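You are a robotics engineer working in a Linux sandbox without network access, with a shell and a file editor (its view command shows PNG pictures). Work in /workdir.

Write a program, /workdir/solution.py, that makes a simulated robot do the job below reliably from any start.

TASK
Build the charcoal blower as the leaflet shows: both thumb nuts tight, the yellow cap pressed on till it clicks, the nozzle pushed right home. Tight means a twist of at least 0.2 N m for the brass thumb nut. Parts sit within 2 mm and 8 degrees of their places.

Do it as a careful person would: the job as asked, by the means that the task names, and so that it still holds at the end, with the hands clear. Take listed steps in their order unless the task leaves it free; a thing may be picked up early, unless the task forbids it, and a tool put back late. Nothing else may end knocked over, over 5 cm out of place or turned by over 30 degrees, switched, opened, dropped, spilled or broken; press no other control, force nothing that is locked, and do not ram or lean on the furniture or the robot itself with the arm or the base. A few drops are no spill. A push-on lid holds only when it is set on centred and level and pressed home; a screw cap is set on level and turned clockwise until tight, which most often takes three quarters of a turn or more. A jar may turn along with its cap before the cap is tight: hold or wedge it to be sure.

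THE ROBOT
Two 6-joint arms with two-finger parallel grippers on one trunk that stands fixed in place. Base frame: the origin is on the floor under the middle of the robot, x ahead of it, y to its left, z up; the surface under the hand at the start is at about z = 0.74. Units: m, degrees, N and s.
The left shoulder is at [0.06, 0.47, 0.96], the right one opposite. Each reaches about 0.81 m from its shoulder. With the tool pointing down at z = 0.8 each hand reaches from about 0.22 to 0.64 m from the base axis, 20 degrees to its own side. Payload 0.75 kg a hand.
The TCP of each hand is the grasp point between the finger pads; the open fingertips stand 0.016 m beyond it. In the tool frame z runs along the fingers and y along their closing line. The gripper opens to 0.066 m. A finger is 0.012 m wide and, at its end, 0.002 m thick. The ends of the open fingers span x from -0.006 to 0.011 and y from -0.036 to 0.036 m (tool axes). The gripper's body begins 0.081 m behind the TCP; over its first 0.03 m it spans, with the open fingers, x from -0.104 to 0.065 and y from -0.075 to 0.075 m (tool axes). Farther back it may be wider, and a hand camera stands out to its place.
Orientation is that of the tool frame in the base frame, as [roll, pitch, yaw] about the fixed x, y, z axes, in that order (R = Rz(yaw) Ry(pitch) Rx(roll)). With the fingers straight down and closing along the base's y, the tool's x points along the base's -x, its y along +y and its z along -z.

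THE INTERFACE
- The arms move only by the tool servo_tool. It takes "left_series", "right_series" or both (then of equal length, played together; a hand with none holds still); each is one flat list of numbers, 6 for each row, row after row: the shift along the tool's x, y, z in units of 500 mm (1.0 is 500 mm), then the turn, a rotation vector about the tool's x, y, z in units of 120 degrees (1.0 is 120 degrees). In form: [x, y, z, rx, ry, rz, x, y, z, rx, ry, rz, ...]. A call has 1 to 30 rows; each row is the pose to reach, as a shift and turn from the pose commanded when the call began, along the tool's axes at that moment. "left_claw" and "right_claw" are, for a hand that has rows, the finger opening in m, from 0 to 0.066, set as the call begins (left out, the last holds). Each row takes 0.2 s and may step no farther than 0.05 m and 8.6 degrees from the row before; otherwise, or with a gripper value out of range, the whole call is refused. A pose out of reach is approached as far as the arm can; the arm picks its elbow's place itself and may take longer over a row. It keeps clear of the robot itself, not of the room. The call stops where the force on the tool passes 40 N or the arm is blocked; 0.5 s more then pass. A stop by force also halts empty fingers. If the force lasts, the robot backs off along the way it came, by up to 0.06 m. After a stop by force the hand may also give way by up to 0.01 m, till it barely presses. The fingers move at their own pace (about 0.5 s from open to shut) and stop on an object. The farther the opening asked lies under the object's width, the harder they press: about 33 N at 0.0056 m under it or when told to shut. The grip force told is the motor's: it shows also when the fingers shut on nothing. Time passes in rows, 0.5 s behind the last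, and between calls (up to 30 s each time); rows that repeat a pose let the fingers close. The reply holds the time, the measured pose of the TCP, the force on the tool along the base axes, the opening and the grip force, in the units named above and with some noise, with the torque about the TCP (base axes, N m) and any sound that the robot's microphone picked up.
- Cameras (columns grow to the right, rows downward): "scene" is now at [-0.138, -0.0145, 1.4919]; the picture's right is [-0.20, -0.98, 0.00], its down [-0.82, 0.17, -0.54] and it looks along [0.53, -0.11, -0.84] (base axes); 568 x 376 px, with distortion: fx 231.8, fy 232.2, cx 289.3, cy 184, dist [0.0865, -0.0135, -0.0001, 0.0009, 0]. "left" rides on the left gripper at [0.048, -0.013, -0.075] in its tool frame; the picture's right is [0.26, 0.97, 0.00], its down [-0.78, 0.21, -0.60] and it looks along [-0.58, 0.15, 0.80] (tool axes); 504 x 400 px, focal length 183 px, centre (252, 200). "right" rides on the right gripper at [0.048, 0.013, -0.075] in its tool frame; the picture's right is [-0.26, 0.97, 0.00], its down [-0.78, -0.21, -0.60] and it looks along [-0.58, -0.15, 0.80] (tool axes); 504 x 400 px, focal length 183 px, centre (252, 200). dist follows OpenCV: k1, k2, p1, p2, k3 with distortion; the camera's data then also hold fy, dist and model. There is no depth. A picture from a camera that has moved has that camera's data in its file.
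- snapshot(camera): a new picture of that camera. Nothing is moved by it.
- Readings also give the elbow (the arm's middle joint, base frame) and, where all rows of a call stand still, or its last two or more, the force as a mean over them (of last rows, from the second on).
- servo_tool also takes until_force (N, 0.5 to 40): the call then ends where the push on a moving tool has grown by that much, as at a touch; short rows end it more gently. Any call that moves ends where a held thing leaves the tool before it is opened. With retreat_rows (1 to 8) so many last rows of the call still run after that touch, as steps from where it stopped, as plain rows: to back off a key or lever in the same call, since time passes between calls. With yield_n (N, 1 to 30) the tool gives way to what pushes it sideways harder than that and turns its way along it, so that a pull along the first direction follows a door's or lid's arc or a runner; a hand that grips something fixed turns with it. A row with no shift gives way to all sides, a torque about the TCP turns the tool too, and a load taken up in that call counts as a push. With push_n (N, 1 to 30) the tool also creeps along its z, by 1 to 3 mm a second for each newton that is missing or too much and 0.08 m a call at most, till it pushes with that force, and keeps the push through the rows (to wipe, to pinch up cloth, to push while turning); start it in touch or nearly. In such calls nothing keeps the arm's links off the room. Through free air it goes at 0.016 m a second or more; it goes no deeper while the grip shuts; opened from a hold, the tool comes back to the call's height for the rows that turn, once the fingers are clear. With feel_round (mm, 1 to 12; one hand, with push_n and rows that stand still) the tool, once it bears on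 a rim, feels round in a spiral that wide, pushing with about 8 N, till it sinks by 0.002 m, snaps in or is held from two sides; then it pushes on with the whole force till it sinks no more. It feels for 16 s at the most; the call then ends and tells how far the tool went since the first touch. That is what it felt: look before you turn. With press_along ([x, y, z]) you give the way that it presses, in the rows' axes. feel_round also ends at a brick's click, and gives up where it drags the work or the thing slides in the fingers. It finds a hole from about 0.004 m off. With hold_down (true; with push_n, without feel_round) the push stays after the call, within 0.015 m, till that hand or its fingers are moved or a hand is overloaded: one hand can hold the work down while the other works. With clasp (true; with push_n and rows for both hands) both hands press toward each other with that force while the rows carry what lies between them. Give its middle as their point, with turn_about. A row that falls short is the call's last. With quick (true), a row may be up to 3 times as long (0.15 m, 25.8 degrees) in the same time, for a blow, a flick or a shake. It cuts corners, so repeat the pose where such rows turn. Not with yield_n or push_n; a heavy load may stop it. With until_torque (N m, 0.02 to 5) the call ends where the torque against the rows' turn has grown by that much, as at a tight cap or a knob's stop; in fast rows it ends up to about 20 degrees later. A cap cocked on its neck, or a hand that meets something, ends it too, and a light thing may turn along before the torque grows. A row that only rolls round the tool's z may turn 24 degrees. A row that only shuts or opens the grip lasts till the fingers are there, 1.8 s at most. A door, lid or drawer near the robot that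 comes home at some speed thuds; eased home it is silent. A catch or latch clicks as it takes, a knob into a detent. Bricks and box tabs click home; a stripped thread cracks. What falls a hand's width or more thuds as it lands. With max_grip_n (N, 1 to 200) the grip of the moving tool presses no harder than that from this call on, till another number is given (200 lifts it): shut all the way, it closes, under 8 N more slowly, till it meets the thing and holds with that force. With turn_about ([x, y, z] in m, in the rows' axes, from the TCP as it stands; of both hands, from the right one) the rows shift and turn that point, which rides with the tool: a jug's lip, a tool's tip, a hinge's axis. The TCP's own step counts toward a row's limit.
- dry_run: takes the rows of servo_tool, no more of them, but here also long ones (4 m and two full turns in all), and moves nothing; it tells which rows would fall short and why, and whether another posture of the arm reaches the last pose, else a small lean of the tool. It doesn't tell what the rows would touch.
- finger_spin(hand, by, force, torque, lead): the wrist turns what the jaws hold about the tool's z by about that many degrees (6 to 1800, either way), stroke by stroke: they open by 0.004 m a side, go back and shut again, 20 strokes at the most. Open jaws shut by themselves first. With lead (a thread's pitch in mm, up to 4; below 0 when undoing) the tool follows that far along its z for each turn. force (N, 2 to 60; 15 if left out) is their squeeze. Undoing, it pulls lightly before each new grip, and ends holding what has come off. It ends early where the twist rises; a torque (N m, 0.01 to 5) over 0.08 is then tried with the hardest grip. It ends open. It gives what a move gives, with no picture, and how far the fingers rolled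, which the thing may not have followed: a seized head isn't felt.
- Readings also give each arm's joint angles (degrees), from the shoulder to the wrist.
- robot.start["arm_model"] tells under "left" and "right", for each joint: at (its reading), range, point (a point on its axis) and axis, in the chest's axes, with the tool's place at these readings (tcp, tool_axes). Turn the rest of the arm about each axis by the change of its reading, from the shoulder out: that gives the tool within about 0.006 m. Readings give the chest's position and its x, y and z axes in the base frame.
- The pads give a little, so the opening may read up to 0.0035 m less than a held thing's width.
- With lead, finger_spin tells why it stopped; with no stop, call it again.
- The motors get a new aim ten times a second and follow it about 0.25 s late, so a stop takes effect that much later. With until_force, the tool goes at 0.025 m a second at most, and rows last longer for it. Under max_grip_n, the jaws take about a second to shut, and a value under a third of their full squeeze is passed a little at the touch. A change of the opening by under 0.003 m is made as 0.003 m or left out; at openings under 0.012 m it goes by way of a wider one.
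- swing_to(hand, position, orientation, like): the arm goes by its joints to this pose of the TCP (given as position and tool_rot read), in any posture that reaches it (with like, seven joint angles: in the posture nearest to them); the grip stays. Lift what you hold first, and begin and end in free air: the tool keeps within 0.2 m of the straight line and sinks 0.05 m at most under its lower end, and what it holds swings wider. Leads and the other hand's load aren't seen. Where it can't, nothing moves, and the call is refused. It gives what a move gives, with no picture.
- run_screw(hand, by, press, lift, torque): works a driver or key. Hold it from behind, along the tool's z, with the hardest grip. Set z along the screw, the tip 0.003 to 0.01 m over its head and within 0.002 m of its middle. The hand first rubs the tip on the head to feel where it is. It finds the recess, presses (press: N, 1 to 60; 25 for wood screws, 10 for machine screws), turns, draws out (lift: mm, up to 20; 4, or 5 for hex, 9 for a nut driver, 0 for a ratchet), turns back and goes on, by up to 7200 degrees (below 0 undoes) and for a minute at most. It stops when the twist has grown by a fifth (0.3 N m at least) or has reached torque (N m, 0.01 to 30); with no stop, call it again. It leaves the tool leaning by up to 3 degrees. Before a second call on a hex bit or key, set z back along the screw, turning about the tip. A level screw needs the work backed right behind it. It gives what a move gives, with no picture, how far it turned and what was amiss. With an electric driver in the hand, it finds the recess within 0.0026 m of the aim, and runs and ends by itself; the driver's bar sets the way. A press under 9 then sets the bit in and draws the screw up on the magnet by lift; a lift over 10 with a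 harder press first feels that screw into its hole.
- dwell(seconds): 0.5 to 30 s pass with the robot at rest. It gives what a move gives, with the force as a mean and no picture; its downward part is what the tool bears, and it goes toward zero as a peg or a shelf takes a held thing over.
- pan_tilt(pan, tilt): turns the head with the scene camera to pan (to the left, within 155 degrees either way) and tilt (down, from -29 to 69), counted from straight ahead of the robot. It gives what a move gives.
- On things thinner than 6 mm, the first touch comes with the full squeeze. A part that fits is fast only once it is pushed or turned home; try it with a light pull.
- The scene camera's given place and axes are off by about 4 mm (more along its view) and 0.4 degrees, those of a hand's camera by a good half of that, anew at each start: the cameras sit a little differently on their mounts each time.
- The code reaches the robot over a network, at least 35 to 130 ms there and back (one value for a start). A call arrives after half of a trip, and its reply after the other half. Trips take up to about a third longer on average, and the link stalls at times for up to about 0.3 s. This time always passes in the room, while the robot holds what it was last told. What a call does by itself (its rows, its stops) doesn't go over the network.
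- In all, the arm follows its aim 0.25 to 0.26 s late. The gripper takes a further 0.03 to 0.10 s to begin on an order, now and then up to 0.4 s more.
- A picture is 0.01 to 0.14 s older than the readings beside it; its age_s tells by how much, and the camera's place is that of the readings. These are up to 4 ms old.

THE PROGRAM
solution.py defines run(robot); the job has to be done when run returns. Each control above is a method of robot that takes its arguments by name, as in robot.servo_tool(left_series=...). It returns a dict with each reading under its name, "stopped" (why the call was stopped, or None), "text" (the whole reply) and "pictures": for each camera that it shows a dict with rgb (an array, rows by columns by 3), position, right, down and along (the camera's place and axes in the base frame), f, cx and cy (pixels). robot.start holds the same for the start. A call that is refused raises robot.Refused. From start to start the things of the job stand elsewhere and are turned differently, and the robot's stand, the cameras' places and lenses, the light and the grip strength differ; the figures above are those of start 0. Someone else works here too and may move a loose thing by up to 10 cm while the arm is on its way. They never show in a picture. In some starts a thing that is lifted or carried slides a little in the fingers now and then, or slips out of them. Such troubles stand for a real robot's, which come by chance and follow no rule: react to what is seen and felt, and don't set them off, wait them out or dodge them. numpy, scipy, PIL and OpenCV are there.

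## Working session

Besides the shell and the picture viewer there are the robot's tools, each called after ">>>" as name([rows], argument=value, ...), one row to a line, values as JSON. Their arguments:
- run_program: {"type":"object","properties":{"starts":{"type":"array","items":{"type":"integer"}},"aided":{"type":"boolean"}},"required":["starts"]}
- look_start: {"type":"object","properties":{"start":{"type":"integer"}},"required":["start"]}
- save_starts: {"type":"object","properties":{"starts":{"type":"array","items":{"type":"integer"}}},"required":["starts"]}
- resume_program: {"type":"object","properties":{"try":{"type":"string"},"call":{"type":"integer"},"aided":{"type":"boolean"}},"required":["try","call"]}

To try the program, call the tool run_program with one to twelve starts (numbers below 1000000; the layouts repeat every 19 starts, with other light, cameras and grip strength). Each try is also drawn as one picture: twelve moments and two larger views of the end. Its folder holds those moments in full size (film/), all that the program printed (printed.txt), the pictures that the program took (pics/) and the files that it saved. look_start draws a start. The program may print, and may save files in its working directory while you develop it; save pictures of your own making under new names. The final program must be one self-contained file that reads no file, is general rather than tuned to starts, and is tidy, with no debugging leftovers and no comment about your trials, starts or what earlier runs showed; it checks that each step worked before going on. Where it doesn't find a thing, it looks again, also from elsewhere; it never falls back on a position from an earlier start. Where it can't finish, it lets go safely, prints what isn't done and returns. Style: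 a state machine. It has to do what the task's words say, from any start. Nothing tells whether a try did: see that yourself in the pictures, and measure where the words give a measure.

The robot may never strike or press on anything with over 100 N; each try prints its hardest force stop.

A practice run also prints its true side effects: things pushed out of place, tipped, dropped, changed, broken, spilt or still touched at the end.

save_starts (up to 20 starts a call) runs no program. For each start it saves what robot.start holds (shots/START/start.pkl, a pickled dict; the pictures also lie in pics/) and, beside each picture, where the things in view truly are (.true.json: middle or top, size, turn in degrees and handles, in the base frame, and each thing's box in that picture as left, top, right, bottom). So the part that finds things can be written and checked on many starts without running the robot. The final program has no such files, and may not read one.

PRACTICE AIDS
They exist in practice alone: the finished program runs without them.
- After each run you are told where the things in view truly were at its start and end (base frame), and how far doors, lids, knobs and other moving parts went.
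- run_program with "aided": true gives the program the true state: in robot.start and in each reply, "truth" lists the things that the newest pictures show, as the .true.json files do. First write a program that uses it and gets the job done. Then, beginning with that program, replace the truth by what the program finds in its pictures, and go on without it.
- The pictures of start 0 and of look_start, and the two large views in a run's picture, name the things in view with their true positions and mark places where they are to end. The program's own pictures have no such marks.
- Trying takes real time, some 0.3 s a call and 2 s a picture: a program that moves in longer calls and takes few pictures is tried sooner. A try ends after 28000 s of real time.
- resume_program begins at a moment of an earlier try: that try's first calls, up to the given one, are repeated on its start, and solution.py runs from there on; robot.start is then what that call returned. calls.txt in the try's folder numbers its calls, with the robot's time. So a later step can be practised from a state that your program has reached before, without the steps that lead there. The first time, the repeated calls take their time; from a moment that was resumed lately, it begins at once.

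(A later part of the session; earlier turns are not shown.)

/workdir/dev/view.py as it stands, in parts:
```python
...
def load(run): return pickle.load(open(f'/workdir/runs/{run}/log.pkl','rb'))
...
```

>>> resume_program(try="032_start100", call=259, aided=true)

```text
start 100: the program ran to its end; ended at 462 s after 89 calls; force stops 0; side effects: bl side is still touched; picture: runs/034_start100/film.png
truly, at the start (base frame, m): bronze bush middle [0.57, -0.092, 0.745], turned 54.0 degrees; fan wheel middle [0.426, 0.246, 0.761], turned -30.0 degrees; blower side plate middle [0.61, 0.324, 0.765], turned 10.0 degrees; cream double gear middle [0.337, 0.095, 0.75], turned -6.0 degrees; red crank gear middle [0.641, -0.104, 0.75], turned 28.0 degrees; blower crank middle [0.396, -0.128, 0.761], turned -36.0 degrees; blower nozzle middle [0.574, -0.299, 0.757], turned 143.0 degrees; brass thumb nut middle [0.544, 0.208, 0.747], turned 59.0 degrees; brass thumb nut middle [0.433, 0.065, 0.747], turned -64.0 degrees; yellow crank cap middle [0.426, -0.014, 0.747], turned -153.0 degrees; blue blower case middle [0.587, 0.055, 0.77], turned -90.0 degrees; blower leaflet middle [0.808, -0.001, 0.873], turned -89.0 degrees
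truly, at the end (base frame, m): fan wheel middle [0.302, -0.006, 0.776], turned -52.0 degrees; blower side plate middle [0.296, -0.015, 0.834], turned -88.0 degrees; cream double gear middle [0.33, 0.139, 0.75], turned -6.0 degrees; red crank gear middle [0.641, -0.104, 0.75], turned 28.0 degrees; blower crank middle [0.432, -0.128, 0.762], turned 22.0 degrees; blower nozzle middle [0.574, -0.299, 0.757], turned 143.0 degrees; brass thumb nut middle [0.33, 0.22, 0.747], turned -61.0 degrees; yellow crank cap middle [0.349, -0.177, 0.747], turned -153.0 degrees; blue blower case middle [0.31, -0.031, 0.77], turned -87.0 degrees
```

```bash
cd /workdir && grep -v -E "look|settle" runs/034_start100/out.txt | cut -c1-330; python3 - <<'E'
import pickle,numpy as np
np.set_printoptions(linewidth=200,suppress=True,precision=2,floatmode='fixed',sign=' ')
L=pickle.load(open('/workdir/runs/034_start100/pl.pkl','rb')); q0=L[0][2]
for t,c,q,sag,sl,o in L[:36]: print(t[:4].ljust(4),'cmd',c-q0+L[0][3],'q',q-q0,'sag',sag[:3],'sl',sl[:3],o[:2])
E
```

```text
[266] 5 [ 0.4 -1.  36.5 -0.1  0.3] [-0.7 -0.  28.8 -0.1  0.2]
[270] 2 [-0.1 -0.2 37.1  0.2  0.1] [-0.2 -0.5 31.1 -0.1  0.3]
[276] 4 [ 0.2  0.2 36.   0.   0.2] [ 0.5 -0.5 31.4  0.   0.4]
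[283] 5 [ 0.6 -0.8 36.2 -0.1  0.3] [ 0.2  0.9 27.8 -0.2  0.2]
[289] 4 [ 0.   0.  36.2  0.   0.2] [-0.1  1.2 28.2  0.3  0.3]
[296] 5 [-0.5 -0.4 36.1  0.1  0.1] [-0.4 -0.1 29.8 -0.1  0.1]
[302] 4 [ 0.  -0.1 36.1  0.   0. ] [ 0.1 -1.  32.2 -0.1  0.4]
[308] 4 [ 0.2  0.1 35.4  0.   0. ] [-0.   0.1 31.4 -0.1  0.2]
[313] 3 [ 0.4 -0.2 36.1  0.3  0.1] [-2.1  1.6 28.2 -0.4  0.4]
[320] 5 [-0.2  0.4 36.3  0.   0.2] [ 1.  -1.  30.7 -0.1  0.2]
[327] 5 [-0.   0.2 34.5  0.   0.2] [ 0.6 -1.1 32.  -0.1  0.4]
[334] 5 [-0.7  0.6 36.  -0.   0.4] [-1.6  2.3 27.7  0.   0.7]
[341] 5 [ 0.7 -0.3 36.1  0.1  0.1] [ 1.4 -2.1 31.8 -0.   0.7]
[348] 5 [-0.8  1.4 35.4  0.1  0.6] [ 0.5 -1.5 31.9 -0.   0.5]
up   cmd [-0.01 -0.83 -0.80 -0.07  0.13  0.27] q [ 0.00  0.00  0.00  0.00  0.00  0.00] sag [-0.15  1.59  0.32] sl [ 0.19  0.81  0.29] [-0.70  2.80]
sett cmd [-0.17 -0.89 -1.06 -0.13 -0.20  0.33] q [-0.01 -0.00 -0.56  0.02  0.06  0.19] sag [-0.15  1.60  0.60] sl [ 0.19  0.82  0.36] [ 0.60  0.30]
sett cmd [-0.15  0.15 -0.73 -0.19 -0.00 -0.09] q [-0.05 -0.05 -0.57 -0.07 -0.38  0.18] sag [-0.14  1.64  0.52] sl [ 0.20  0.83  0.34] [ 0.80 -1.80]
sett cmd [-0.05  0.55 -0.46 -0.09  0.13 -0.16] q [-0.06 -0.03 -0.55  0.11  0.38 -0.19] sag [-0.14  1.63  0.52] sl [ 0.20  0.83  0.34] [-0.00  1.20]
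sett cmd [-0.05  0.49 -0.70 -0.19 -0.29  0.31] q [-0.06 -0.05 -0.51  0.13 -0.24  0.21] sag [-0.14  1.62  0.51] sl [ 0.20  0.83  0.35] [ 1.00 -0.60]
sett cmd [-0.04  0.47 -0.63 -0.31 -0.02 -0.03] q [-0.04 -0.05 -0.51 -0.08 -0.25  0.18] sag [-0.14  1.60  0.52] sl [ 0.20  0.83  0.35] [ 0.40 -1.00]
peck cmd [-0.06  1.28  0.02 -0.21 -0.85 -0.02] q [-0.05  0.66 -0.29 -0.20 -0.68  0.21] sag [-0.14  1.59  0.52] sl [ 0.20  0.84  0.35] [-0.70 -0.00]
up   cmd [-0.05 -0.95 -0.86 -0.17  0.08 -0.06] q [-0.02 -0.08 -0.10 -0.19 -0.22  0.14] sag [-0.14  1.71  0.43] sl [ 0.20  0.80  0.37] [-0.80  0.90]
sett cmd [-0.11 -1.07 -0.82 -0.09 -0.41 -0.14] q [-0.01 -0.08 -0.63  0.03 -0.09  0.18] sag [-0.14  1.68  0.58] sl [ 0.20  0.79  0.41] [ 1.10 -0.80]
sett cmd [-0.18  0.70 -0.31 -0.29  0.23 -0.22] q [-0.05  0.01 -0.71 -0.09  0.30 -0.12] sag [-0.14  1.73  0.34] sl [ 0.20  0.81  0.34] [-0.10 -0.20]
peck cmd [-0.06  1.12  0.29 -0.18 -1.15  0.16] q [-0.04  0.29 -0.02 -0.18 -0.97  0.22] sag [-0.14  1.72  0.28] sl [ 0.20  0.81  0.36] [-0.20 -0.50]
up   cmd [-0.08 -0.90 -0.82 -0.14  0.02 -0.08] q [ 0.00  0.24 -0.68 -0.20  0.23  0.16] sag [-0.14  1.64  0.33] sl [ 0.20  0.84  0.35] [-0.30  0.40]
sett cmd [-0.16 -0.96 -0.59 -0.09 -0.06 -0.13] q [-0.00 -0.13 -0.51 -0.19  0.04  0.15] sag [-0.14  1.78  0.21] sl [ 0.20  0.88  0.31] [ 0.10 -0.30]
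sett cmd [-0.21  0.78 -0.29  0.01 -0.23 -0.19] q [-0.05 -0.03 -0.31 -0.08 -0.37  0.17] sag [-0.13  1.65  0.22] sl [ 0.20  0.84  0.32] [ 0.10 -0.50]
sett cmd [-0.06 -0.97 -0.31 -0.02 -0.21 -0.26] q [-0.00 -0.27 -0.18  0.04 -0.45 -0.01] sag [-0.13  1.63  0.25] sl [ 0.20  0.84  0.31] [ 1.00 -0.40]
sett cmd [-0.25  0.71 -0.19 -0.18 -0.15  0.06] q [-0.05 -0.21 -0.09  0.03 -0.40  0.04] sag [-0.13  1.54  0.26] sl [ 0.20  0.82  0.31] [ 0.20  0.20]
peck cmd [-0.08  1.34 -0.07 -0.14 -0.83 -0.06] q [-0.06  0.13  0.21  0.04 -1.25  0.03] sag [-0.13  1.51  0.27] sl [ 0.20  0.82  0.31] [ 0.50 -0.50]
up   cmd [-0.08 -0.30 -0.72 -0.16  0.35 -0.04] q [-0.01  0.15 -0.27 -0.22  0.52  0.16] sag [-0.13  1.34  0.28] sl [ 0.20  0.87  0.32] [-1.80  3.00]
sett cmd [-0.23 -0.71 -0.83 -0.01 -0.05 -0.20] q [ 0.00  0.07 -0.31  0.00  0.14  0.20] sag [-0.13  1.40  0.38] sl [ 0.20  0.88  0.34] [-0.20  1.80]
sett cmd [-0.30 -0.81 -0.86 -0.21 -0.24 -0.30] q [-0.01  0.05 -0.35 -0.29 -0.31 -0.02] sag [-0.10  1.45  0.45] sl [ 0.20  0.90  0.36] [-0.20 -0.60]
sett cmd [-0.24 -0.88 -0.58  0.02 -0.08  0.07] q [-0.03  0.07 -0.45 -0.19 -0.03  0.23] sag [-0.08  1.50  0.46] sl [ 0.21  0.91  0.36] [-0.40  0.10]
sett cmd [-0.17 -0.91 -0.63  0.11 -0.07 -0.28] q [-0.01 -0.04 -0.42  0.34 -0.13 -0.21] sag [-0.07  1.57  0.45] sl [ 0.21  0.93  0.36] [ 1.80  0.40]
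sett cmd [-0.32  0.29 -0.55 -0.18 -0.06  0.05] q [-0.02 -0.05 -0.38 -0.08 -0.37  0.21] sag [-0.07  1.55  0.45] sl [ 0.21  0.92  0.36] [ 0.60 -0.80]
peck cmd [-0.20  1.41  0.15 -0.12 -0.77 -0.15] q [-0.05  0.67 -0.05  0.12 -0.91  0.21] sag [-0.05  1.54  0.45] sl [ 0.22  0.93  0.36] [ 0.20  0.90]
up   cmd [-0.17 -0.98 -0.93 -0.15  0.18 -0.21] q [-0.03  0.09 -0.62  0.00  0.42  0.07] sag [-0.05  1.67  0.47] sl [ 0.22  0.89  0.36] [-0.10  1.10]
sett cmd [-0.28 -0.23 -0.58 -0.17  0.03 -0.18] q [-0.04  0.14 -0.69  0.01  0.35  0.16] sag [-0.05  1.73  0.36] sl [ 0.22  0.91  0.33] [ 0.00  0.60]
sett cmd [-0.24 -0.33 -0.65 -0.19 -0.03 -0.25] q [-0.02  0.17 -0.76 -0.19  0.18  0.14] sag [-0.04  1.73  0.36] sl [ 0.22  0.91  0.33] [-0.00 -0.50]
sett cmd [-0.28 -0.18 -0.66 -0.11  0.14 -0.28] q [-0.03  0.15 -0.75 -0.19  0.09  0.13] sag [-0.04  1.74  0.35] sl [ 0.22  0.91  0.33] [ 0.10 -0.90]
sett cmd [-0.26 -0.05 -0.63 -0.00  0.26 -0.31] q [-0.03  0.14 -0.73 -0.09  0.29  0.10] sag [-0.03  1.74  0.35] sl [ 0.22  0.91  0.33] [ 0.00  0.00]
peck cmd [-0.22  1.20  0.24  0.03 -1.02 -0.30] q [-0.07  0.55  0.11  0.11 -0.85 -0.31] sag [-0.03  1.74  0.34] sl [ 0.23  0.91  0.34] [-0.10  1.20]
up   cmd [-0.19 -1.12 -0.84 -0.03 -0.09 -0.14] q [-0.02 -0.14 -0.83  0.04  0.08 -0.12] sag [-0.03  1.80  0.44] sl [ 0.23  0.89  0.31] [ 1.60 -1.70]
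sett cmd [-0.39  0.76 -0.13 -0.03 -0.17 -0.03] q [-0.05  0.26 -0.70  0.01  0.13 -0.05] sag [-0.03  1.73  0.21] sl [ 0.23  0.88  0.25] [ 0.30 -0.00]
sett cmd [-0.26 -0.98 -0.45 -0.05  0.09  0.05] q [-0.03  0.10 -0.68  0.02  0.17  0.07] sag [-0.02  1.86  0.10] sl [ 0.23  0.84  0.28] [ 0.50 -0.00]
sett cmd [-0.33  0.09 -0.35 -0.07  0.07 -0.11] q [-0.06  0.06 -0.49  0.12 -0.06 -0.09] sag [-0.01  1.85  0.10] sl [ 0.23  0.84  0.28] [ 0.70 -0.00]
sett cmd [-0.28 -0.63 -0.27 -0.12  0.02  0.03] q [-0.07  0.07 -0.49  0.12  0.13 -0.11] sag [-0.01  1.84  0.12] sl [ 0.23  0.84  0.27] [ 0.20  0.60]
sett cmd [-0.23 -0.75 -0.29 -0.20 -0.21  0.12] q [-0.10 -0.01 -0.40 -0.09 -0.09 -0.08] sag [-0.01  1.85  0.12] sl [ 0.23  0.84  0.27] [-0.50 -0.40]
```

```bash
cd /workdir; ls; ls src dev; wc -l src/*; ls runs | tail -10
```

```text
dev
pics
runs
shots
solution.py
src
start0
viz
dev:
arm0.py
ba.py
backlash.py
brief.py
cal_011_start0.pkl
cal_011_start6.pkl
calib.py
calls.py
cams_cap.pkl
cams_cream.pkl
cams_nozzle.pkl
cams_nut.pkl
cams_plate.pkl
case_ba.pkl
colours.py
fing.py
fing2.py
ident.py
kin.py
layouts.py
lib.py
m_case.py
m_parts.py
mfit.py
mk.py
old
rect.py
replay.py
show.py
t_plan.py
tail.py
tmp.py
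view.py
why.py

src:
00_head.py
10_shape.py
20_parts.py
25_belief.py
30_fit.py
40_arm.py
50_sight.py
60_plan.py
70_hands.py
80_job.py
   99 src/00_head.py
  139 src/10_shape.py
  116 src/20_parts.py
   81 src/25_belief.py
  177 src/30_fit.py
  256 src/40_arm.py
  221 src/50_sight.py
  191 src/60_plan.py
  112 src/70_hands.py
  404 src/80_job.py
 1796 total
025_start13
026_start13
027_start13
028_start13
029_start13
030_start13
031_start13
032_start100
033_start100
034_start100
```

```bash
cd /workdir; cat src/00_head.py src/10_shape.py src/20_parts.py
```

```text
import contextlib
import functools
import math
from typing import NamedTuple

import cv2
import numpy as np
from scipy.spatial import ConvexHull
from scipy.spatial.transform import Rotation

MM = 1e-3
UP = np.array([0.0, 0.0, 1.0])


class Setback(Exception):
    """Something didn't go as meant; the job frees its hand, takes stock and tries again."""


# ---------------------------------------------------------------- poses (4 x 4)

def pose(position=(0, 0, 0), rotation=None):
    result = np.eye(4)
    result[:3, 3] = position
    if rotation is not None:
        result[:3, :3] = rotation
    return result


def turn(axis, degrees):
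    """Rotation matrix about 'x', 'y' or 'z'."""
    c, s = math.cos(math.radians(degrees)), math.sin(math.radians(degrees))
    i, j = {"x": (1, 2), "y": (2, 0), "z": (0, 1)}[axis]
    result = np.eye(3)
    result[i, i], result[i, j], result[j, i], result[j, j] = c, -s, s, c
    return result


def level(x, y, z, yaw=0.0):
    return pose((x, y, z), turn("z", yaw))


def inverse(t):
    return pose(-t[:3, :3].T @ t[:3, 3], t[:3, :3].T)


def apply(t, points):
    return np.asarray(points, float) @ t[:3, :3].T + t[:3, 3]


def shifted(t, offset):
    return pose(t[:3, 3] + offset, t[:3, :3])


def rotvec(rotation):
    return Rotation.from_matrix(rotation).as_rotvec()


def rotation_of(vector):
    return Rotation.from_rotvec(vector).as_matrix()


def twist_between(a, b):
    """Shift and rotation vector that lead from a to b, in a's axes."""
    step = inverse(a) @ b
    return np.concatenate([step[:3, 3], rotvec(step[:3, :3])])


def moved_by(t, twist):
    return t @ pose(twist[:3], rotation_of(twist[3:]))


def yaw_of(t):
    return math.degrees(math.atan2(t[1, 0], t[0, 0]))


def tilt_of(t):
    return math.degrees(math.acos(min(1.0, t[2, 2])))


def heading(vector):
    return math.degrees(math.atan2(vector[1], vector[0]))


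def wrap(degrees, period=360.0):
    return (degrees + period / 2) % period - period / 2


def polar(radius, degrees):
    return radius * math.cos(math.radians(degrees)), radius * math.sin(math.radians(degrees))


def norm(vector):
    return float(np.linalg.norm(vector))


def spread(shift_mm, turn_degrees):
    """Standard deviations of a pose; each argument is one number or three."""
    return np.concatenate([np.ones(3) * shift_mm * MM, np.radians(np.ones(3) * turn_degrees)])


# ---------------------------------------------------------------- shapes

class Shape:
    """A part's edges and the solids that can hide edges. Built in mm, kept in m."""

    STEP = 1.5

    def __init__(self):
        self.points = np.zeros((0, 3))
        self.strokes = np.zeros((0, 3))
        self.posts = []
        self.tubes = []
        self.hulls = []
        self.corners = np.zeros((0, 3))

    def _add(self, points, strokes):
        self.points = np.vstack([self.points, points * MM])
        self.strokes = np.vstack([self.strokes, strokes * MM])
        return self

    def line(self, a, b):
        a, b = np.array(a, float), np.array(b, float)
        count = max(1, round(norm(b - a) / self.STEP))
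        share = (np.arange(count)[:, None] + 0.5) / count
        return self._add(a + share * (b - a), np.tile((b - a) / count, (count, 1)))

    def path(self, corners, closed=False):
        for a, b in zip(corners, corners[1:] + corners[:1] if closed else corners[1:]):
            self.line(a, b)
        return self

    def ring(self, x, y, z, radius):
        count = max(16, round(2 * math.pi * radius / self.STEP))
        angle = np.arange(count) * 2 * math.pi / count
        cos, sin, zero = np.cos(angle), np.sin(angle), np.zeros(count)
        return self._add(np.c_[x + radius * cos, y + radius * sin, z + zero],
                         np.c_[-sin, cos, zero] * 2 * math.pi * radius / count)

    def tube(self, x, y, radius, foot, top, bore=0.0, edges="top foot side bore"):
        """An upright cylinder; edges names those of its edges that show."""
        self.tubes.append(np.array([x, y, radius, foot, top, bore]) * MM)
        rim = [np.add((x, y), polar(radius, a)) for a in range(0, 360, 30)]
        self.corners = np.vstack([self.corners, np.array([(*p, z) for p in rim for z in (foot, top)]) * MM])
        if "top" in edges:
            self.ring(x, y, top, radius)
        if "foot" in edges:
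            self.ring(x, y, foot, radius)
        if "side" in edges:
            self.posts.append(np.array([x, y, radius, foot, top]) * MM)
        if "bore" in edges and bore:
            self.ring(x, y, top, bore)
        return self

    def hull(self, corners):
        """A convex solid without edges of its own."""
        corners = np.array(corners, float) * MM
        self.hulls.append(np.unique(ConvexHull(corners).equations.round(7), axis=0))
        self.corners = np.vstack([self.corners, corners])
        return self

    def loft(self, first, second):
        """A convex solid between two polygons, with all its edges."""
        self.path(first, closed=True).path(second, closed=True)
        for a, b in zip(first, second):
            self.line(a, b)
        return self.hull(first + second)

    def box(self, xs, ys, zs):
        plan = [(xs[0], ys[0]), (xs[1], ys[0]), (xs[1], ys[1]), (xs[0], ys[1])]
        return self.loft([(*p, zs[0]) for p in plan], [(*p, zs[1]) for p in plan])

    def gear(self, teeth, root, tip, foot, top, root_width, tip_width, bore=0.0, phase=0.0, foot_shows=False):
        """A spur gear with a tooth at the angle phase."""
        outline = []
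        for k in range(teeth):
            axes = turn("z", phase + 360 * k / teeth)
            for radius, side in ((root, -root_width), (tip, -tip_width), (tip, tip_width), (root, root_width)):
                outline.append(tuple(axes @ (radius, side / 2, top)))
        self.path(outline, closed=True)
        if foot_shows:
            self.path([(x, y, foot) for x, y, _ in outline], closed=True)
        return self.tube(0, 0, (root + tip) / 2, foot, top, bore, edges="bore")

    def edges(self, eye):
        """All edge points and their strokes, with the outlines that cylinders show to the eye."""
        points, strokes = [self.points], [self.strokes]
        for x, y, radius, foot, top in self.posts:
            distance = math.hypot(eye[0] - x, eye[1] - y)
            count = max(1, round((top - foot) / MM / self.STEP))
            heights = foot + (np.arange(count) + 0.5) * (top - foot) / count
            swing = math.acos(min(1.0, radius / max(distance, 1e-9)))
            for side in (-swing, swing):
                angle = math.atan2(eye[1] - y, eye[0] - x) + side
                foot_point = x + radius * math.cos(angle), y + radius * math.sin(angle)
                points.append(np.c_[np.tile(foot_point, (count, 1)), heights])
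                strokes.append(np.tile((0, 0, (top - foot) / count * (swing > 0)), (count, 1)))
        return np.vstack(points), np.vstack(strokes)

    def surface(self):
        """Points on the shape, some millimetres apart: its edges, and walls let down from its cylinders."""
        walls = [(*(np.add((x, y), polar(radius, a))), z) for x, y, radius, foot, top, _ in self.tubes
                 for a in np.linspace(0, 360, 6 + round(radius / MM), endpoint=False)
                 for z in np.linspace(foot, top, 2 + round((top - foot) / MM / 8))]
        return np.vstack([self.points[::2], np.reshape(walls, (-1, 3))])

    def distance(self, points):
        """At least how far the points keep from the shape's convex solids."""
        return min((points @ planes[:, :3].T + planes[:, 3]).max(1).min(initial=1.0) for planes in self.hulls)

    def hides(self, points, eye, swell=-0.15 * MM):
        """Which of the points a solid, grown by swell, hides from the eye."""
        ray = eye - points
        hidden = np.zeros(len(points), bool)
        flat = np.maximum((ray[:, :2] ** 2).sum(1), 1e-12)
        rise = np.where(np.abs(ray[:, 2]) < 1e-9, 1e-9, ray[:, 2])
        for x, y, radius, foot, top, bore in self.tubes:
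            offset = points[:, :2] - (x, y)
            middle = -(offset * ray[:, :2]).sum(1) / flat
            miss = (offset ** 2).sum(1) / flat - middle ** 2
            half = np.sqrt(np.maximum((radius + swell) ** 2 / flat - miss, 0))
            low, high = (foot - swell - points[:, 2]) / rise, (top + swell - points[:, 2]) / rise
            enter = np.maximum(np.maximum(np.minimum(low, high), middle - half), 0)
            leave = np.minimum(np.minimum(np.maximum(low, high), middle + half), 1)
            hit = enter < leave
            if bore:
                half = np.sqrt(np.maximum((bore - swell) ** 2 / flat - miss, 0))
                hit &= (enter < middle - half) | (leave > middle + half)
            hidden |= hit
        for planes in self.hulls:
            height = points @ planes[:, :3].T + planes[:, 3] - swell
            rate = ray @ planes[:, :3].T
            rate = np.where(np.abs(rate) < 1e-12, 1e-12, rate)
            crossing = -height / rate
            enter = np.where(rate < 0, crossing, 0).max(1).clip(0)
            leave = np.where(rate > 0, crossing, 1).min(1).clip(None, 1)
            hidden |= enter < leave
        return hidden


# ---------------------------------------------------------------- the kit
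# Each part's frame has its origin in the middle of its underside, z up. The case's x points
# from its pin to its foot, and its outlet lies along -y.

STUDS = (polar(72, 145.1), polar(72, -59.15))
SHORT_AXLE, TALL_AXLE = polar(34.15, 89.9), polar(35.5, 23.35)


def add_pin(shape, x, y, radius, foot, top):
    shape.tube(x, y, radius, foot, top - 1, edges="side").ring(x, y, top, radius - 0.9)


def case_shape():
    shape = Shape().tube(0, 0, 60, 0, 39.6, bore=55).tube(0, 0, 55, 0, 4.8, edges="top")
    add_pin(shape, 0, 0, 3.5, 4.8, 59.5)
    for x, y in STUDS:
        shape.tube(x, y, 12.95, 0, 39.8).tube(x, y, 2.9, 39.8, 55.9, edges="top side")
    shape.box((78.6, 85.9), (-51.5, 51.5), (0, 38.5))
    neck = [(55.5, -22), (78.6, -22), (78.6, 22), (55.5, 22)]
    outlet = [(-57, -20), (-57, -84.8), (-23.3, -84.8), (-23.3, -52)]
    shape.path([(*p, 32.2) for p in neck]).hull([(*p, z) for p in neck for z in (0, 32.2)])
    shape.path([(*p, 0) for p in outlet]).path([(*p, 39) for p in outlet])
    for p in outlet[1:3]:
        shape.line((*p, 0), (*p, 39))
    shape.hull([(*p, z) for p in outlet for z in (0, 39)])
    return shape.box((-55.1, -25), (-110.1, -84.8), (4.5, 34.5))


def plate_shape():
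    shape = Shape().tube(0, 0, 60, 0, 3, bore=17, edges="top bore")
    for x, y in STUDS:
        shape.tube(x, y, 12.8, 0, 3.4, bore=3.3, edges="top bore")
    for (x, y), collar, top in ((SHORT_AXLE, 6, 27.7), (TALL_AXLE, 18.1, 49.6)):
        shape.tube(x, y, 7, 3, collar, edges="top side")
        add_pin(shape, x, y, 3.95, collar, top)
    return shape


def fan_shape():
    shape = Shape().tube(0, 0, 50, 0, 3).tube(0, 0, 8.1, 3, 30, edges="side")
    for k in range(10):
        plan = [turn("z", 36 * k)[:2, :2] @ p for p in ((10.5, -0.93), (49.7, -0.93), (49.7, 0.93), (10.5, 0.93))]
        shape.loft([(*p, 3) for p in plan], [(*p, 22.3) for p in plan])
    return shape.gear(10, 7.6, 11.8, 30, 42.4, 3.4, 1.55, bore=3.6)


def cream_shape():
    shape = Shape().gear(24, 21.7, 25.85, 0, 8.8, 3.47, 1.49, phase=7.5, foot_shows=True)
    return shape.gear(10, 7.6, 11.75, 8.8, 20.8, 3.4, 1.5, bore=4.03, phase=22.3)


def red_shape():
    shape = Shape().gear(28, 25.8, 30, 0, 8.7, 3.47, 1.37, phase=0.4, foot_shows=True)
    return shape.box((-8.1, 8.1), (-8.1, 8.1), (8.7, 20.8)).ring(0, 0, 20.8, 4.04)


def crank_shape():
    shape = Shape().tube(0, 0, 15.9, 0, 8.9, bore=8.3, edges="top foot side")
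    shape.path([(-8.3, -8.3, 8.9), (8.3, -8.3, 8.9), (8.3, 8.3, 8.9), (-8.3, 8.3, 8.9)], closed=True)
    shape.box((12, 55.2), (-7.9, 7.9), (0, 4.75)).tube(55.2, 0, 7.9, 0, 4.75, edges="foot")
    return shape.tube(55.2, 0, 9, 8, 38, edges="side").tube(55.2, 0, 6.5, 38, 42.5, edges="top")


def nozzle_shape():
    socket, waist, mouth = ([(x, -w, low), (x, w, low), (x, w, high), (x, -w, high)] for x, w, low, high in
                            ((0, 17.5, 0, 35.2), (51.8, 17.5, 0, 35.2), (88, 22.2, 11.7, 25.5)))
    return Shape().loft(socket, waist).loft(waist, mouth)


def nut_shape():
    return Shape().tube(0, 0, 12.7, 5.7, 15, bore=3.3).tube(0, 0, 7, 0, 5.7, edges="")


def cap_shape():
    return Shape().tube(0, 0, 11.1, 0, 12.8).tube(0, 0, 9, 12.8, 15, edges="")


def bush_shape():
    return Shape().tube(0, 0, 8, 0, 9.3, bore=3.73)


def add_finger(shape, side, gap):
    """One finger in tool axes; side is +1 or -1."""
    def mirrored(*points):
        return [(x, side * (y + gap / 2), z) for x, y, z in points]

    heel, toe, back = (-0.33, -0.18, 14.6), (8.96, -0.18, 14.6), (-24.74, 6.67, -52)
    brow, crest = (8.96, 3.4, 14.6), (16.08, 18.07, -20)
    shape.path(mirrored(back, heel, toe)).path(mirrored(brow, crest))
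    shape.path(mirrored((8.23, 4.2, -28), (11.53, 5.95, -45)))
    shape.hull(mirrored(heel, toe, back, brow, crest, (20, 27, -41), (17, 5.5, -41), (-26, 7.5, -60), (-26, 30, -60)))
    knuckle = [(17, -41), (25, -49), (27.5, -55), (25, -62), (25, -90), (-20, -90), (-20, -60)]
    return shape.hull(mirrored(*[(x, y, z) for x, z in knuckle for y in (6, 32)]))


def fingers_shape(gap):
    return add_finger(add_finger(Shape(), 1, gap / MM), -1, gap / MM)


@functools.lru_cache(maxsize=None)
def hand_shape(gap):
    return fingers_shape(gap).hull([(x, y, z) for x in (-104, 65) for y in (-75, 75) for z in (-81, -180)])


# Colours as log(red / green) and log(blue / green), counted from those of the table's wood.
TINTS = {"wood": (0, 0), "grey": (-0.13, 0.23), "blue": (-0.5, 0.65), "red": (0.62, 0.2),
         "yellow": (0.08, -0.58), "bronze": (0.27, -0.2)}

# Name, shape, its colours (the main one first), and the turn after which it looks the same.
KIT = (("case", case_shape, ("blue",), 360), ("plate", plate_shape, ("grey",), 360),
       ("fan", fan_shape, ("grey", "yellow"), 36), ("nozzle", nozzle_shape, ("grey",), 360),
       ("crank", crank_shape, ("grey", "bronze", "red"), 360), ("red gear", red_shape, ("red",), 90),
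       ("cream gear", cream_shape, ("grey",), 180), ("nut", nut_shape, ("yellow", "bronze"), 0),
       ("nut", nut_shape, ("yellow", "bronze"), 0), ("cap", cap_shape, ("yellow",), 0),
       ("bush", bush_shape, ("bronze", "red"), 0))
```

```bash
cd /workdir; cat src/25_belief.py src/30_fit.py
```

```text
# ---------------------------------------------------------------- what is known of where things are

def carry_twist(t):
    """Matrix that expresses a twist of the frame t as one of the frame that t is given in."""
    rotation, result = t[:3, :3], np.zeros((6, 6))
    result[:3, :3] = result[3:, 3:] = rotation
    result[:3, 3:] = np.cross(t[:3, 3], rotation.T).T
    return result


class Node:
    """Something with an uncertain pose, given in its parent's frame (or the room's)."""

    def __init__(self, local=np.eye(4), parent=None):
        self.local, self.parent = local, parent

    @property
    def world(self):
        return self.local if self.parent is None else self.parent.world @ self.local

    def chain(self):
        return [self] + (self.parent.chain() if self.parent else [])

    def rates(self):
        return np.eye(6)

    def nudge(self, step):
        self.local = moved_by(self.local, step)


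class Belief:
    """A Kalman filter over the poses of all nodes."""

    def __init__(self):
        self.slots = {}
        self.cov = np.zeros((0, 0))

    def reset(self, node, sigma):
        """Forget how well the node's pose is known, and start again from these deviations."""
        if node not in self.slots:
            self.slots[node] = slice(len(self.cov), len(self.cov) + len(sigma))
            self.cov = np.pad(self.cov, (0, len(sigma)))
        self.loosen(node, sigma, keep=0.0)
        return node

    def loosen(self, node, sigma, keep=1.0, axes=None):
        """Add doubt to the node's pose, along its own axes or those of a frame given in them."""
        slot, root = self.slots[node], np.diag(sigma) if axes is None else carry_twist(axes) * sigma
        self.cov[slot] *= keep
        self.cov[:, slot] *= keep
        self.cov[slot, slot] += root @ root.T

    def rates(self, node, base):
        """How the node's pose in the frame of base (or the room) twists with the state."""
        rows, into = np.zeros((6, len(self.cov))), inverse(node.world)
        for sign, links in ((1, node.chain()), (-1, base.chain() if base else [])):
            for link in links:
                if link in self.slots:
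                    rows[:, self.slots[link]] += sign * carry_twist(into @ link.world) @ link.rates()
        return rows

    def doubt(self, node, base):
        rows = self.rates(node, base)
        return rows @ self.cov @ rows.T

    def attach(self, node, parent):
        """Let the node move with another parent from now on."""
        change = np.eye(len(self.cov))
        change[self.slots[node]] = self.rates(node, parent)
        self.cov = change @ self.cov @ change.T
        node.local = node.world if parent is None else inverse(parent.world) @ node.world
        node.parent = parent

    def update(self, node, base, step, before, after):
        """Take in a fit that twisted the node's pose by step and shrank its covariance."""
        gain = self.cov @ self.rates(node, base).T @ np.linalg.inv(before)
        self.cov = self.cov - gain @ (before - after) @ gain.T
        self.cov = (self.cov + self.cov.T) / 2
        for link, slot in self.slots.items():
            link.nudge(gain[slot] @ step)

# ---------------------------------------------------------------- fitting shapes to pictures

class View:
    """A picture of a hand's camera. Poses and points here are in the camera's frame."""

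    def __init__(self, picture):
        self.rgb = np.asarray(picture["rgb"])
        self.focal = float(picture["f"])
        self.centre = np.array([picture["cx"], picture["cy"]]) - 0.5
        self.size = np.array(self.rgb.shape[1::-1])
        self.tones = cv2.GaussianBlur(255 * (self.rgb.astype(np.float32) / 255) ** 0.8, (0, 0), 0.6)
        logs = np.log(cv2.GaussianBlur(self.rgb.astype(np.float32), (0, 0), 0.8) + 6)
        self.colours = np.dstack([logs[..., 0] - logs[..., 1], logs[..., 2] - logs[..., 1], logs[..., 1]])
        self.maps = {}

    def project(self, points):
        return self.centre + self.focal * points[..., :2] / np.maximum(points[..., 2:], 1e-3)

    def rays(self, pixels):
        flat = (np.asarray(pixels, float) - self.centre) / self.focal
        return np.concatenate([flat, np.ones(flat.shape[:-1] + (1,))], -1)

    def sample(self, pixels):
        pixels = pixels.astype(np.float32)
        return cv2.remap(self.tones, pixels[..., 0], pixels[..., 1], cv2.INTER_CUBIC, borderMode=cv2.BORDER_REPLICATE)

    def edge_maps(self, blur):
        """For eight directions, how strong an edge across that direction each pixel has near it."""
        if not self.maps:
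            dx, dy = (cv2.Sobel(self.tones, cv2.CV_32F, *order, scale=1 / 8) for order in ((1, 0), (0, 1)))
            across = [np.linalg.norm(cv2.addWeighted(dx, cos, dy, sin, 0), axis=2)
                      for cos, sin in (polar(1, 22.5 * k) for k in range(8))]
            clear = [np.maximum(across[k] - 1.5 * across[k - 4], 0) ** 2 for k in range(8)]
            self.maps[0] = [c / (c + 8.0 ** 2) for c in clear]
        if blur not in self.maps:
            self.maps[blur] = np.array([cv2.GaussianBlur(m, (0, 0), blur) for m in self.maps[0]])
        return self.maps[blur]


def unhidden(points, screens):
    """Which points lie behind none of the screens: (shape, pose, margin)."""
    free = np.ones(len(points), bool)
    for shape, place, margin in screens:
        into = inverse(place)
        free[free] = ~shape.hides(apply(into, points[free]), into[:3, 3], margin)
    return free


class Outline:
    """The edge points that a shape at some pose shows in a view."""

    def __init__(self, view, shape, place, screens):
        self.view = view
        points, strokes = shape.edges(inverse(place)[:3, 3])
        ends = [view.project(apply(place, points + s * strokes)) for s in (-0.5, 0.5)]
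        along, pixels = ends[1] - ends[0], (ends[0] + ends[1]) / 2
        length = np.linalg.norm(along, axis=1)
        keep = (pixels > 3).all(1) & (pixels < view.size - 4).all(1) & (length > 0.2)
        keep[keep] = unhidden(apply(place, points[keep]), [(shape, place, -0.15 * MM)] + screens)
        self.points, self.pixels, self.length = points[keep], pixels[keep], np.minimum(length[keep], 4.0)
        self.along = along[keep] / length[keep, None]
        self.normal = self.along[:, ::-1] * (1, -1)
        self.bins = np.round(np.degrees(np.arctan2(self.normal[:, 1], self.normal[:, 0])) / 22.5).astype(int) % 8
        self.place, self.extent = place, float(self.length.sum())

    def search(self, reach):
        """Find the picture's edge across each point, within reach pixels."""
        if not len(self.pixels):
            self.found, self.weight, self.offset, self.contrast = self.pixels, self.length, self.length, self.length
            return self
        steps = np.arange(-math.ceil(reach + 1.5), math.ceil(reach + 1.5) + 0.1, 0.5)
        line = self.pixels[:, None] + steps[:, None] * self.normal[:, None]
        sides = [self.view.sample(line + s * self.along[:, None]) for s in (-1.0, 0.0, 1.0)]
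        profile = sum(sides) / 3
        across = np.linalg.norm(profile[:, 2:] - profile[:, :-2], axis=2)
        lengthwise = np.linalg.norm(sides[2] - sides[0], axis=2)[:, 2:-2] / 2
        before, here, after = across[:, :-2], across[:, 1:-1], across[:, 2:]
        strength = np.maximum(here - 0.7 * lengthwise, 0)
        merit = np.sqrt(strength) * np.exp(-0.5 * (steps[2:-2] / (0.7 * reach)) ** 2)
        merit *= (here >= before) & (here > after) & (np.abs(steps[2:-2]) <= reach)
        pick = np.arange(len(merit)), merit.argmax(1)
        bend = np.minimum(before[pick] - 2 * here[pick] + after[pick], -1e-6)
        self.offset = steps[2:-2][pick[1]] + np.clip(0.25 * (before[pick] - after[pick]) / bend, -0.5, 0.5)
        self.contrast = strength[pick] * (merit[pick] > 0)
        self.found = self.pixels + self.offset[:, None] * self.normal
        self.weight = self.length / 3 * self.contrast ** 2 / (self.contrast ** 2 + 12.0 ** 2)
        return self

    def misses(self, place):
        """How far the points lie from their edges at this pose, and how that changes with its twist."""
        seen = apply(place, self.points)
        slope = np.c_[self.normal, -(self.normal * seen[:, :2]).sum(1) / seen[:, 2]]
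        slope = (slope * self.view.focal / seen[:, 2:]) @ place[:3, :3]
        return ((self.view.project(seen) - self.found) * self.normal).sum(1), np.c_[slope, np.cross(self.points, slope)]

    def support(self):
        """The share of the outline that lies on an edge of the picture."""
        agree = np.exp(-0.5 * (self.offset / 0.7) ** 2) * np.clip(self.contrast / 10, 0, 1)
        return float(agree @ self.length / (self.extent + 10))

    def best_shift(self, blur, reach):
        """The shift in the picture that lays the outline best on edges, with its score."""
        width, maps = 2 * reach + 1, self.view.edge_maps(blur)
        some = slice(None, None, 1 + len(self.pixels) // 300)
        bins, length = self.bins[some], self.length[some]
        spots = np.round(self.pixels[some]).astype(int)[:, :, None] + np.arange(-reach, reach + 1)
        columns, rows = spots[:, 0].clip(0, self.view.size[0] - 1), spots[:, 1].clip(0, self.view.size[1] - 1)
        total = np.zeros((width, width))
        for k, strength in enumerate(maps):
            these = bins == k
            total += np.tensordot(length[these], strength[rows[these, :, None], columns[these, None, :]], 1)
        row, column = np.unravel_index(total.argmax(), total.shape)
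        return total.max() / (length.sum() + 10), np.array([column, row], float) - reach

    def likely_poses(self, doubt):
        """Up to three distinct poses within the doubt that lay the outline well on edges, drawn ever more finely."""
        some = slice(None, None, 1 + len(self.pixels) // 200)
        points, bins, length = self.points[some], self.bins[some], self.length[some]
        root, dice = np.linalg.cholesky(doubt), np.random.default_rng(0)

        def pixels_at(draws):
            twists = draws @ root.T
            moved = points @ rotation_of(twists[:, 3:]).transpose(0, 2, 1) + twists[:, None, :3]
            return self.view.project(apply(self.place, moved))

        scatter = math.sqrt(((pixels_at(np.eye(6)) - self.pixels[some]) ** 2).mean((1, 2)).sum())
        if scatter < 1:
            return []
        draws, width = 1.3 * dice.standard_normal((int(np.clip(150 * scatter, 300, 2000)), 6)), 1.0
        for stage in range(4):
            pixels = pixels_at(draws)
            spots = np.round(pixels).astype(int).clip(0, self.view.size - 1)
            maps = self.view.edge_maps(int(np.clip(round(scatter * width / 3), 1, 4)))
            scores = maps[bins, spots[..., 1], spots[..., 0]] @ length * np.exp(-0.006 * (draws ** 2).sum(1))
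            order, width = np.argsort(-scores), width * 0.4
            if stage < 3:
                kept = draws[order[:30 >> stage]]
                draws = np.vstack([kept, np.repeat(kept, 15 << stage, 0)])
                draws[len(kept):] += width * dice.standard_normal((len(draws) - len(kept), 6))
        chosen = []
        for k in order[:150]:
            if len(chosen) < 3 and all(np.abs(pixels[k] - pixels[other]).mean() > 1.5 for other in chosen):
                chosen.append(k)
        return [moved_by(self.place, root @ draws[k]) for k in chosen]


class Match:
    """A shape's pose, fitted to a view's edges from a first guess, and drawn toward what was expected."""

    def __init__(self, view, shape, screens, guess, expected, doubt, reaches):
        self.place, self.prior, stiffness = guess, doubt, np.linalg.inv(doubt)
        for reach in reaches:
            outline = Outline(view, shape, self.place, screens).search(reach)
            for width in (0.8, 0.5, 0.3):
                misses, rows = outline.misses(self.place)
                weight = outline.weight / (1 + (misses / (width * reach)) ** 2) ** 2 / (0.5 * reach) ** 2
                self.doubt = np.linalg.inv(stiffness + rows.T @ (rows * weight[:, None]))
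                pull = stiffness @ twist_between(self.place, expected) - rows.T @ (misses * weight)
                self.place = moved_by(self.place, self.doubt @ pull)
        self.outline = Outline(view, shape, self.place, screens).search(1.5)
        self.support = self.outline.support()
        self.step = twist_between(expected, self.place)
        self.surprise = math.sqrt(self.step @ stiffness @ self.step)


def silhouette(view, shape, place, screens):
    """A mask of the pixels where the shape shows."""
    corners = view.project(apply(place, shape.corners))
    low, high = (np.clip(p, 0, view.size - 1).astype(int) for p in (corners.min(0), corners.max(0) + 1))
    pixels = np.mgrid[low[0]:high[0], low[1]:high[1]].reshape(2, -1).T
    rays, depth = view.rays(pixels), apply(place, shape.corners)[:, 2]
    keep = ~unhidden(rays * depth.max(), [(shape, place, 0.0)])
    keep[keep] = unhidden(rays[keep] * depth.min(), screens)
    mask = np.zeros(view.rgb.shape[:2], np.uint8)
    mask[pixels[keep, 1], pixels[keep, 0]] = 1
    return mask
```

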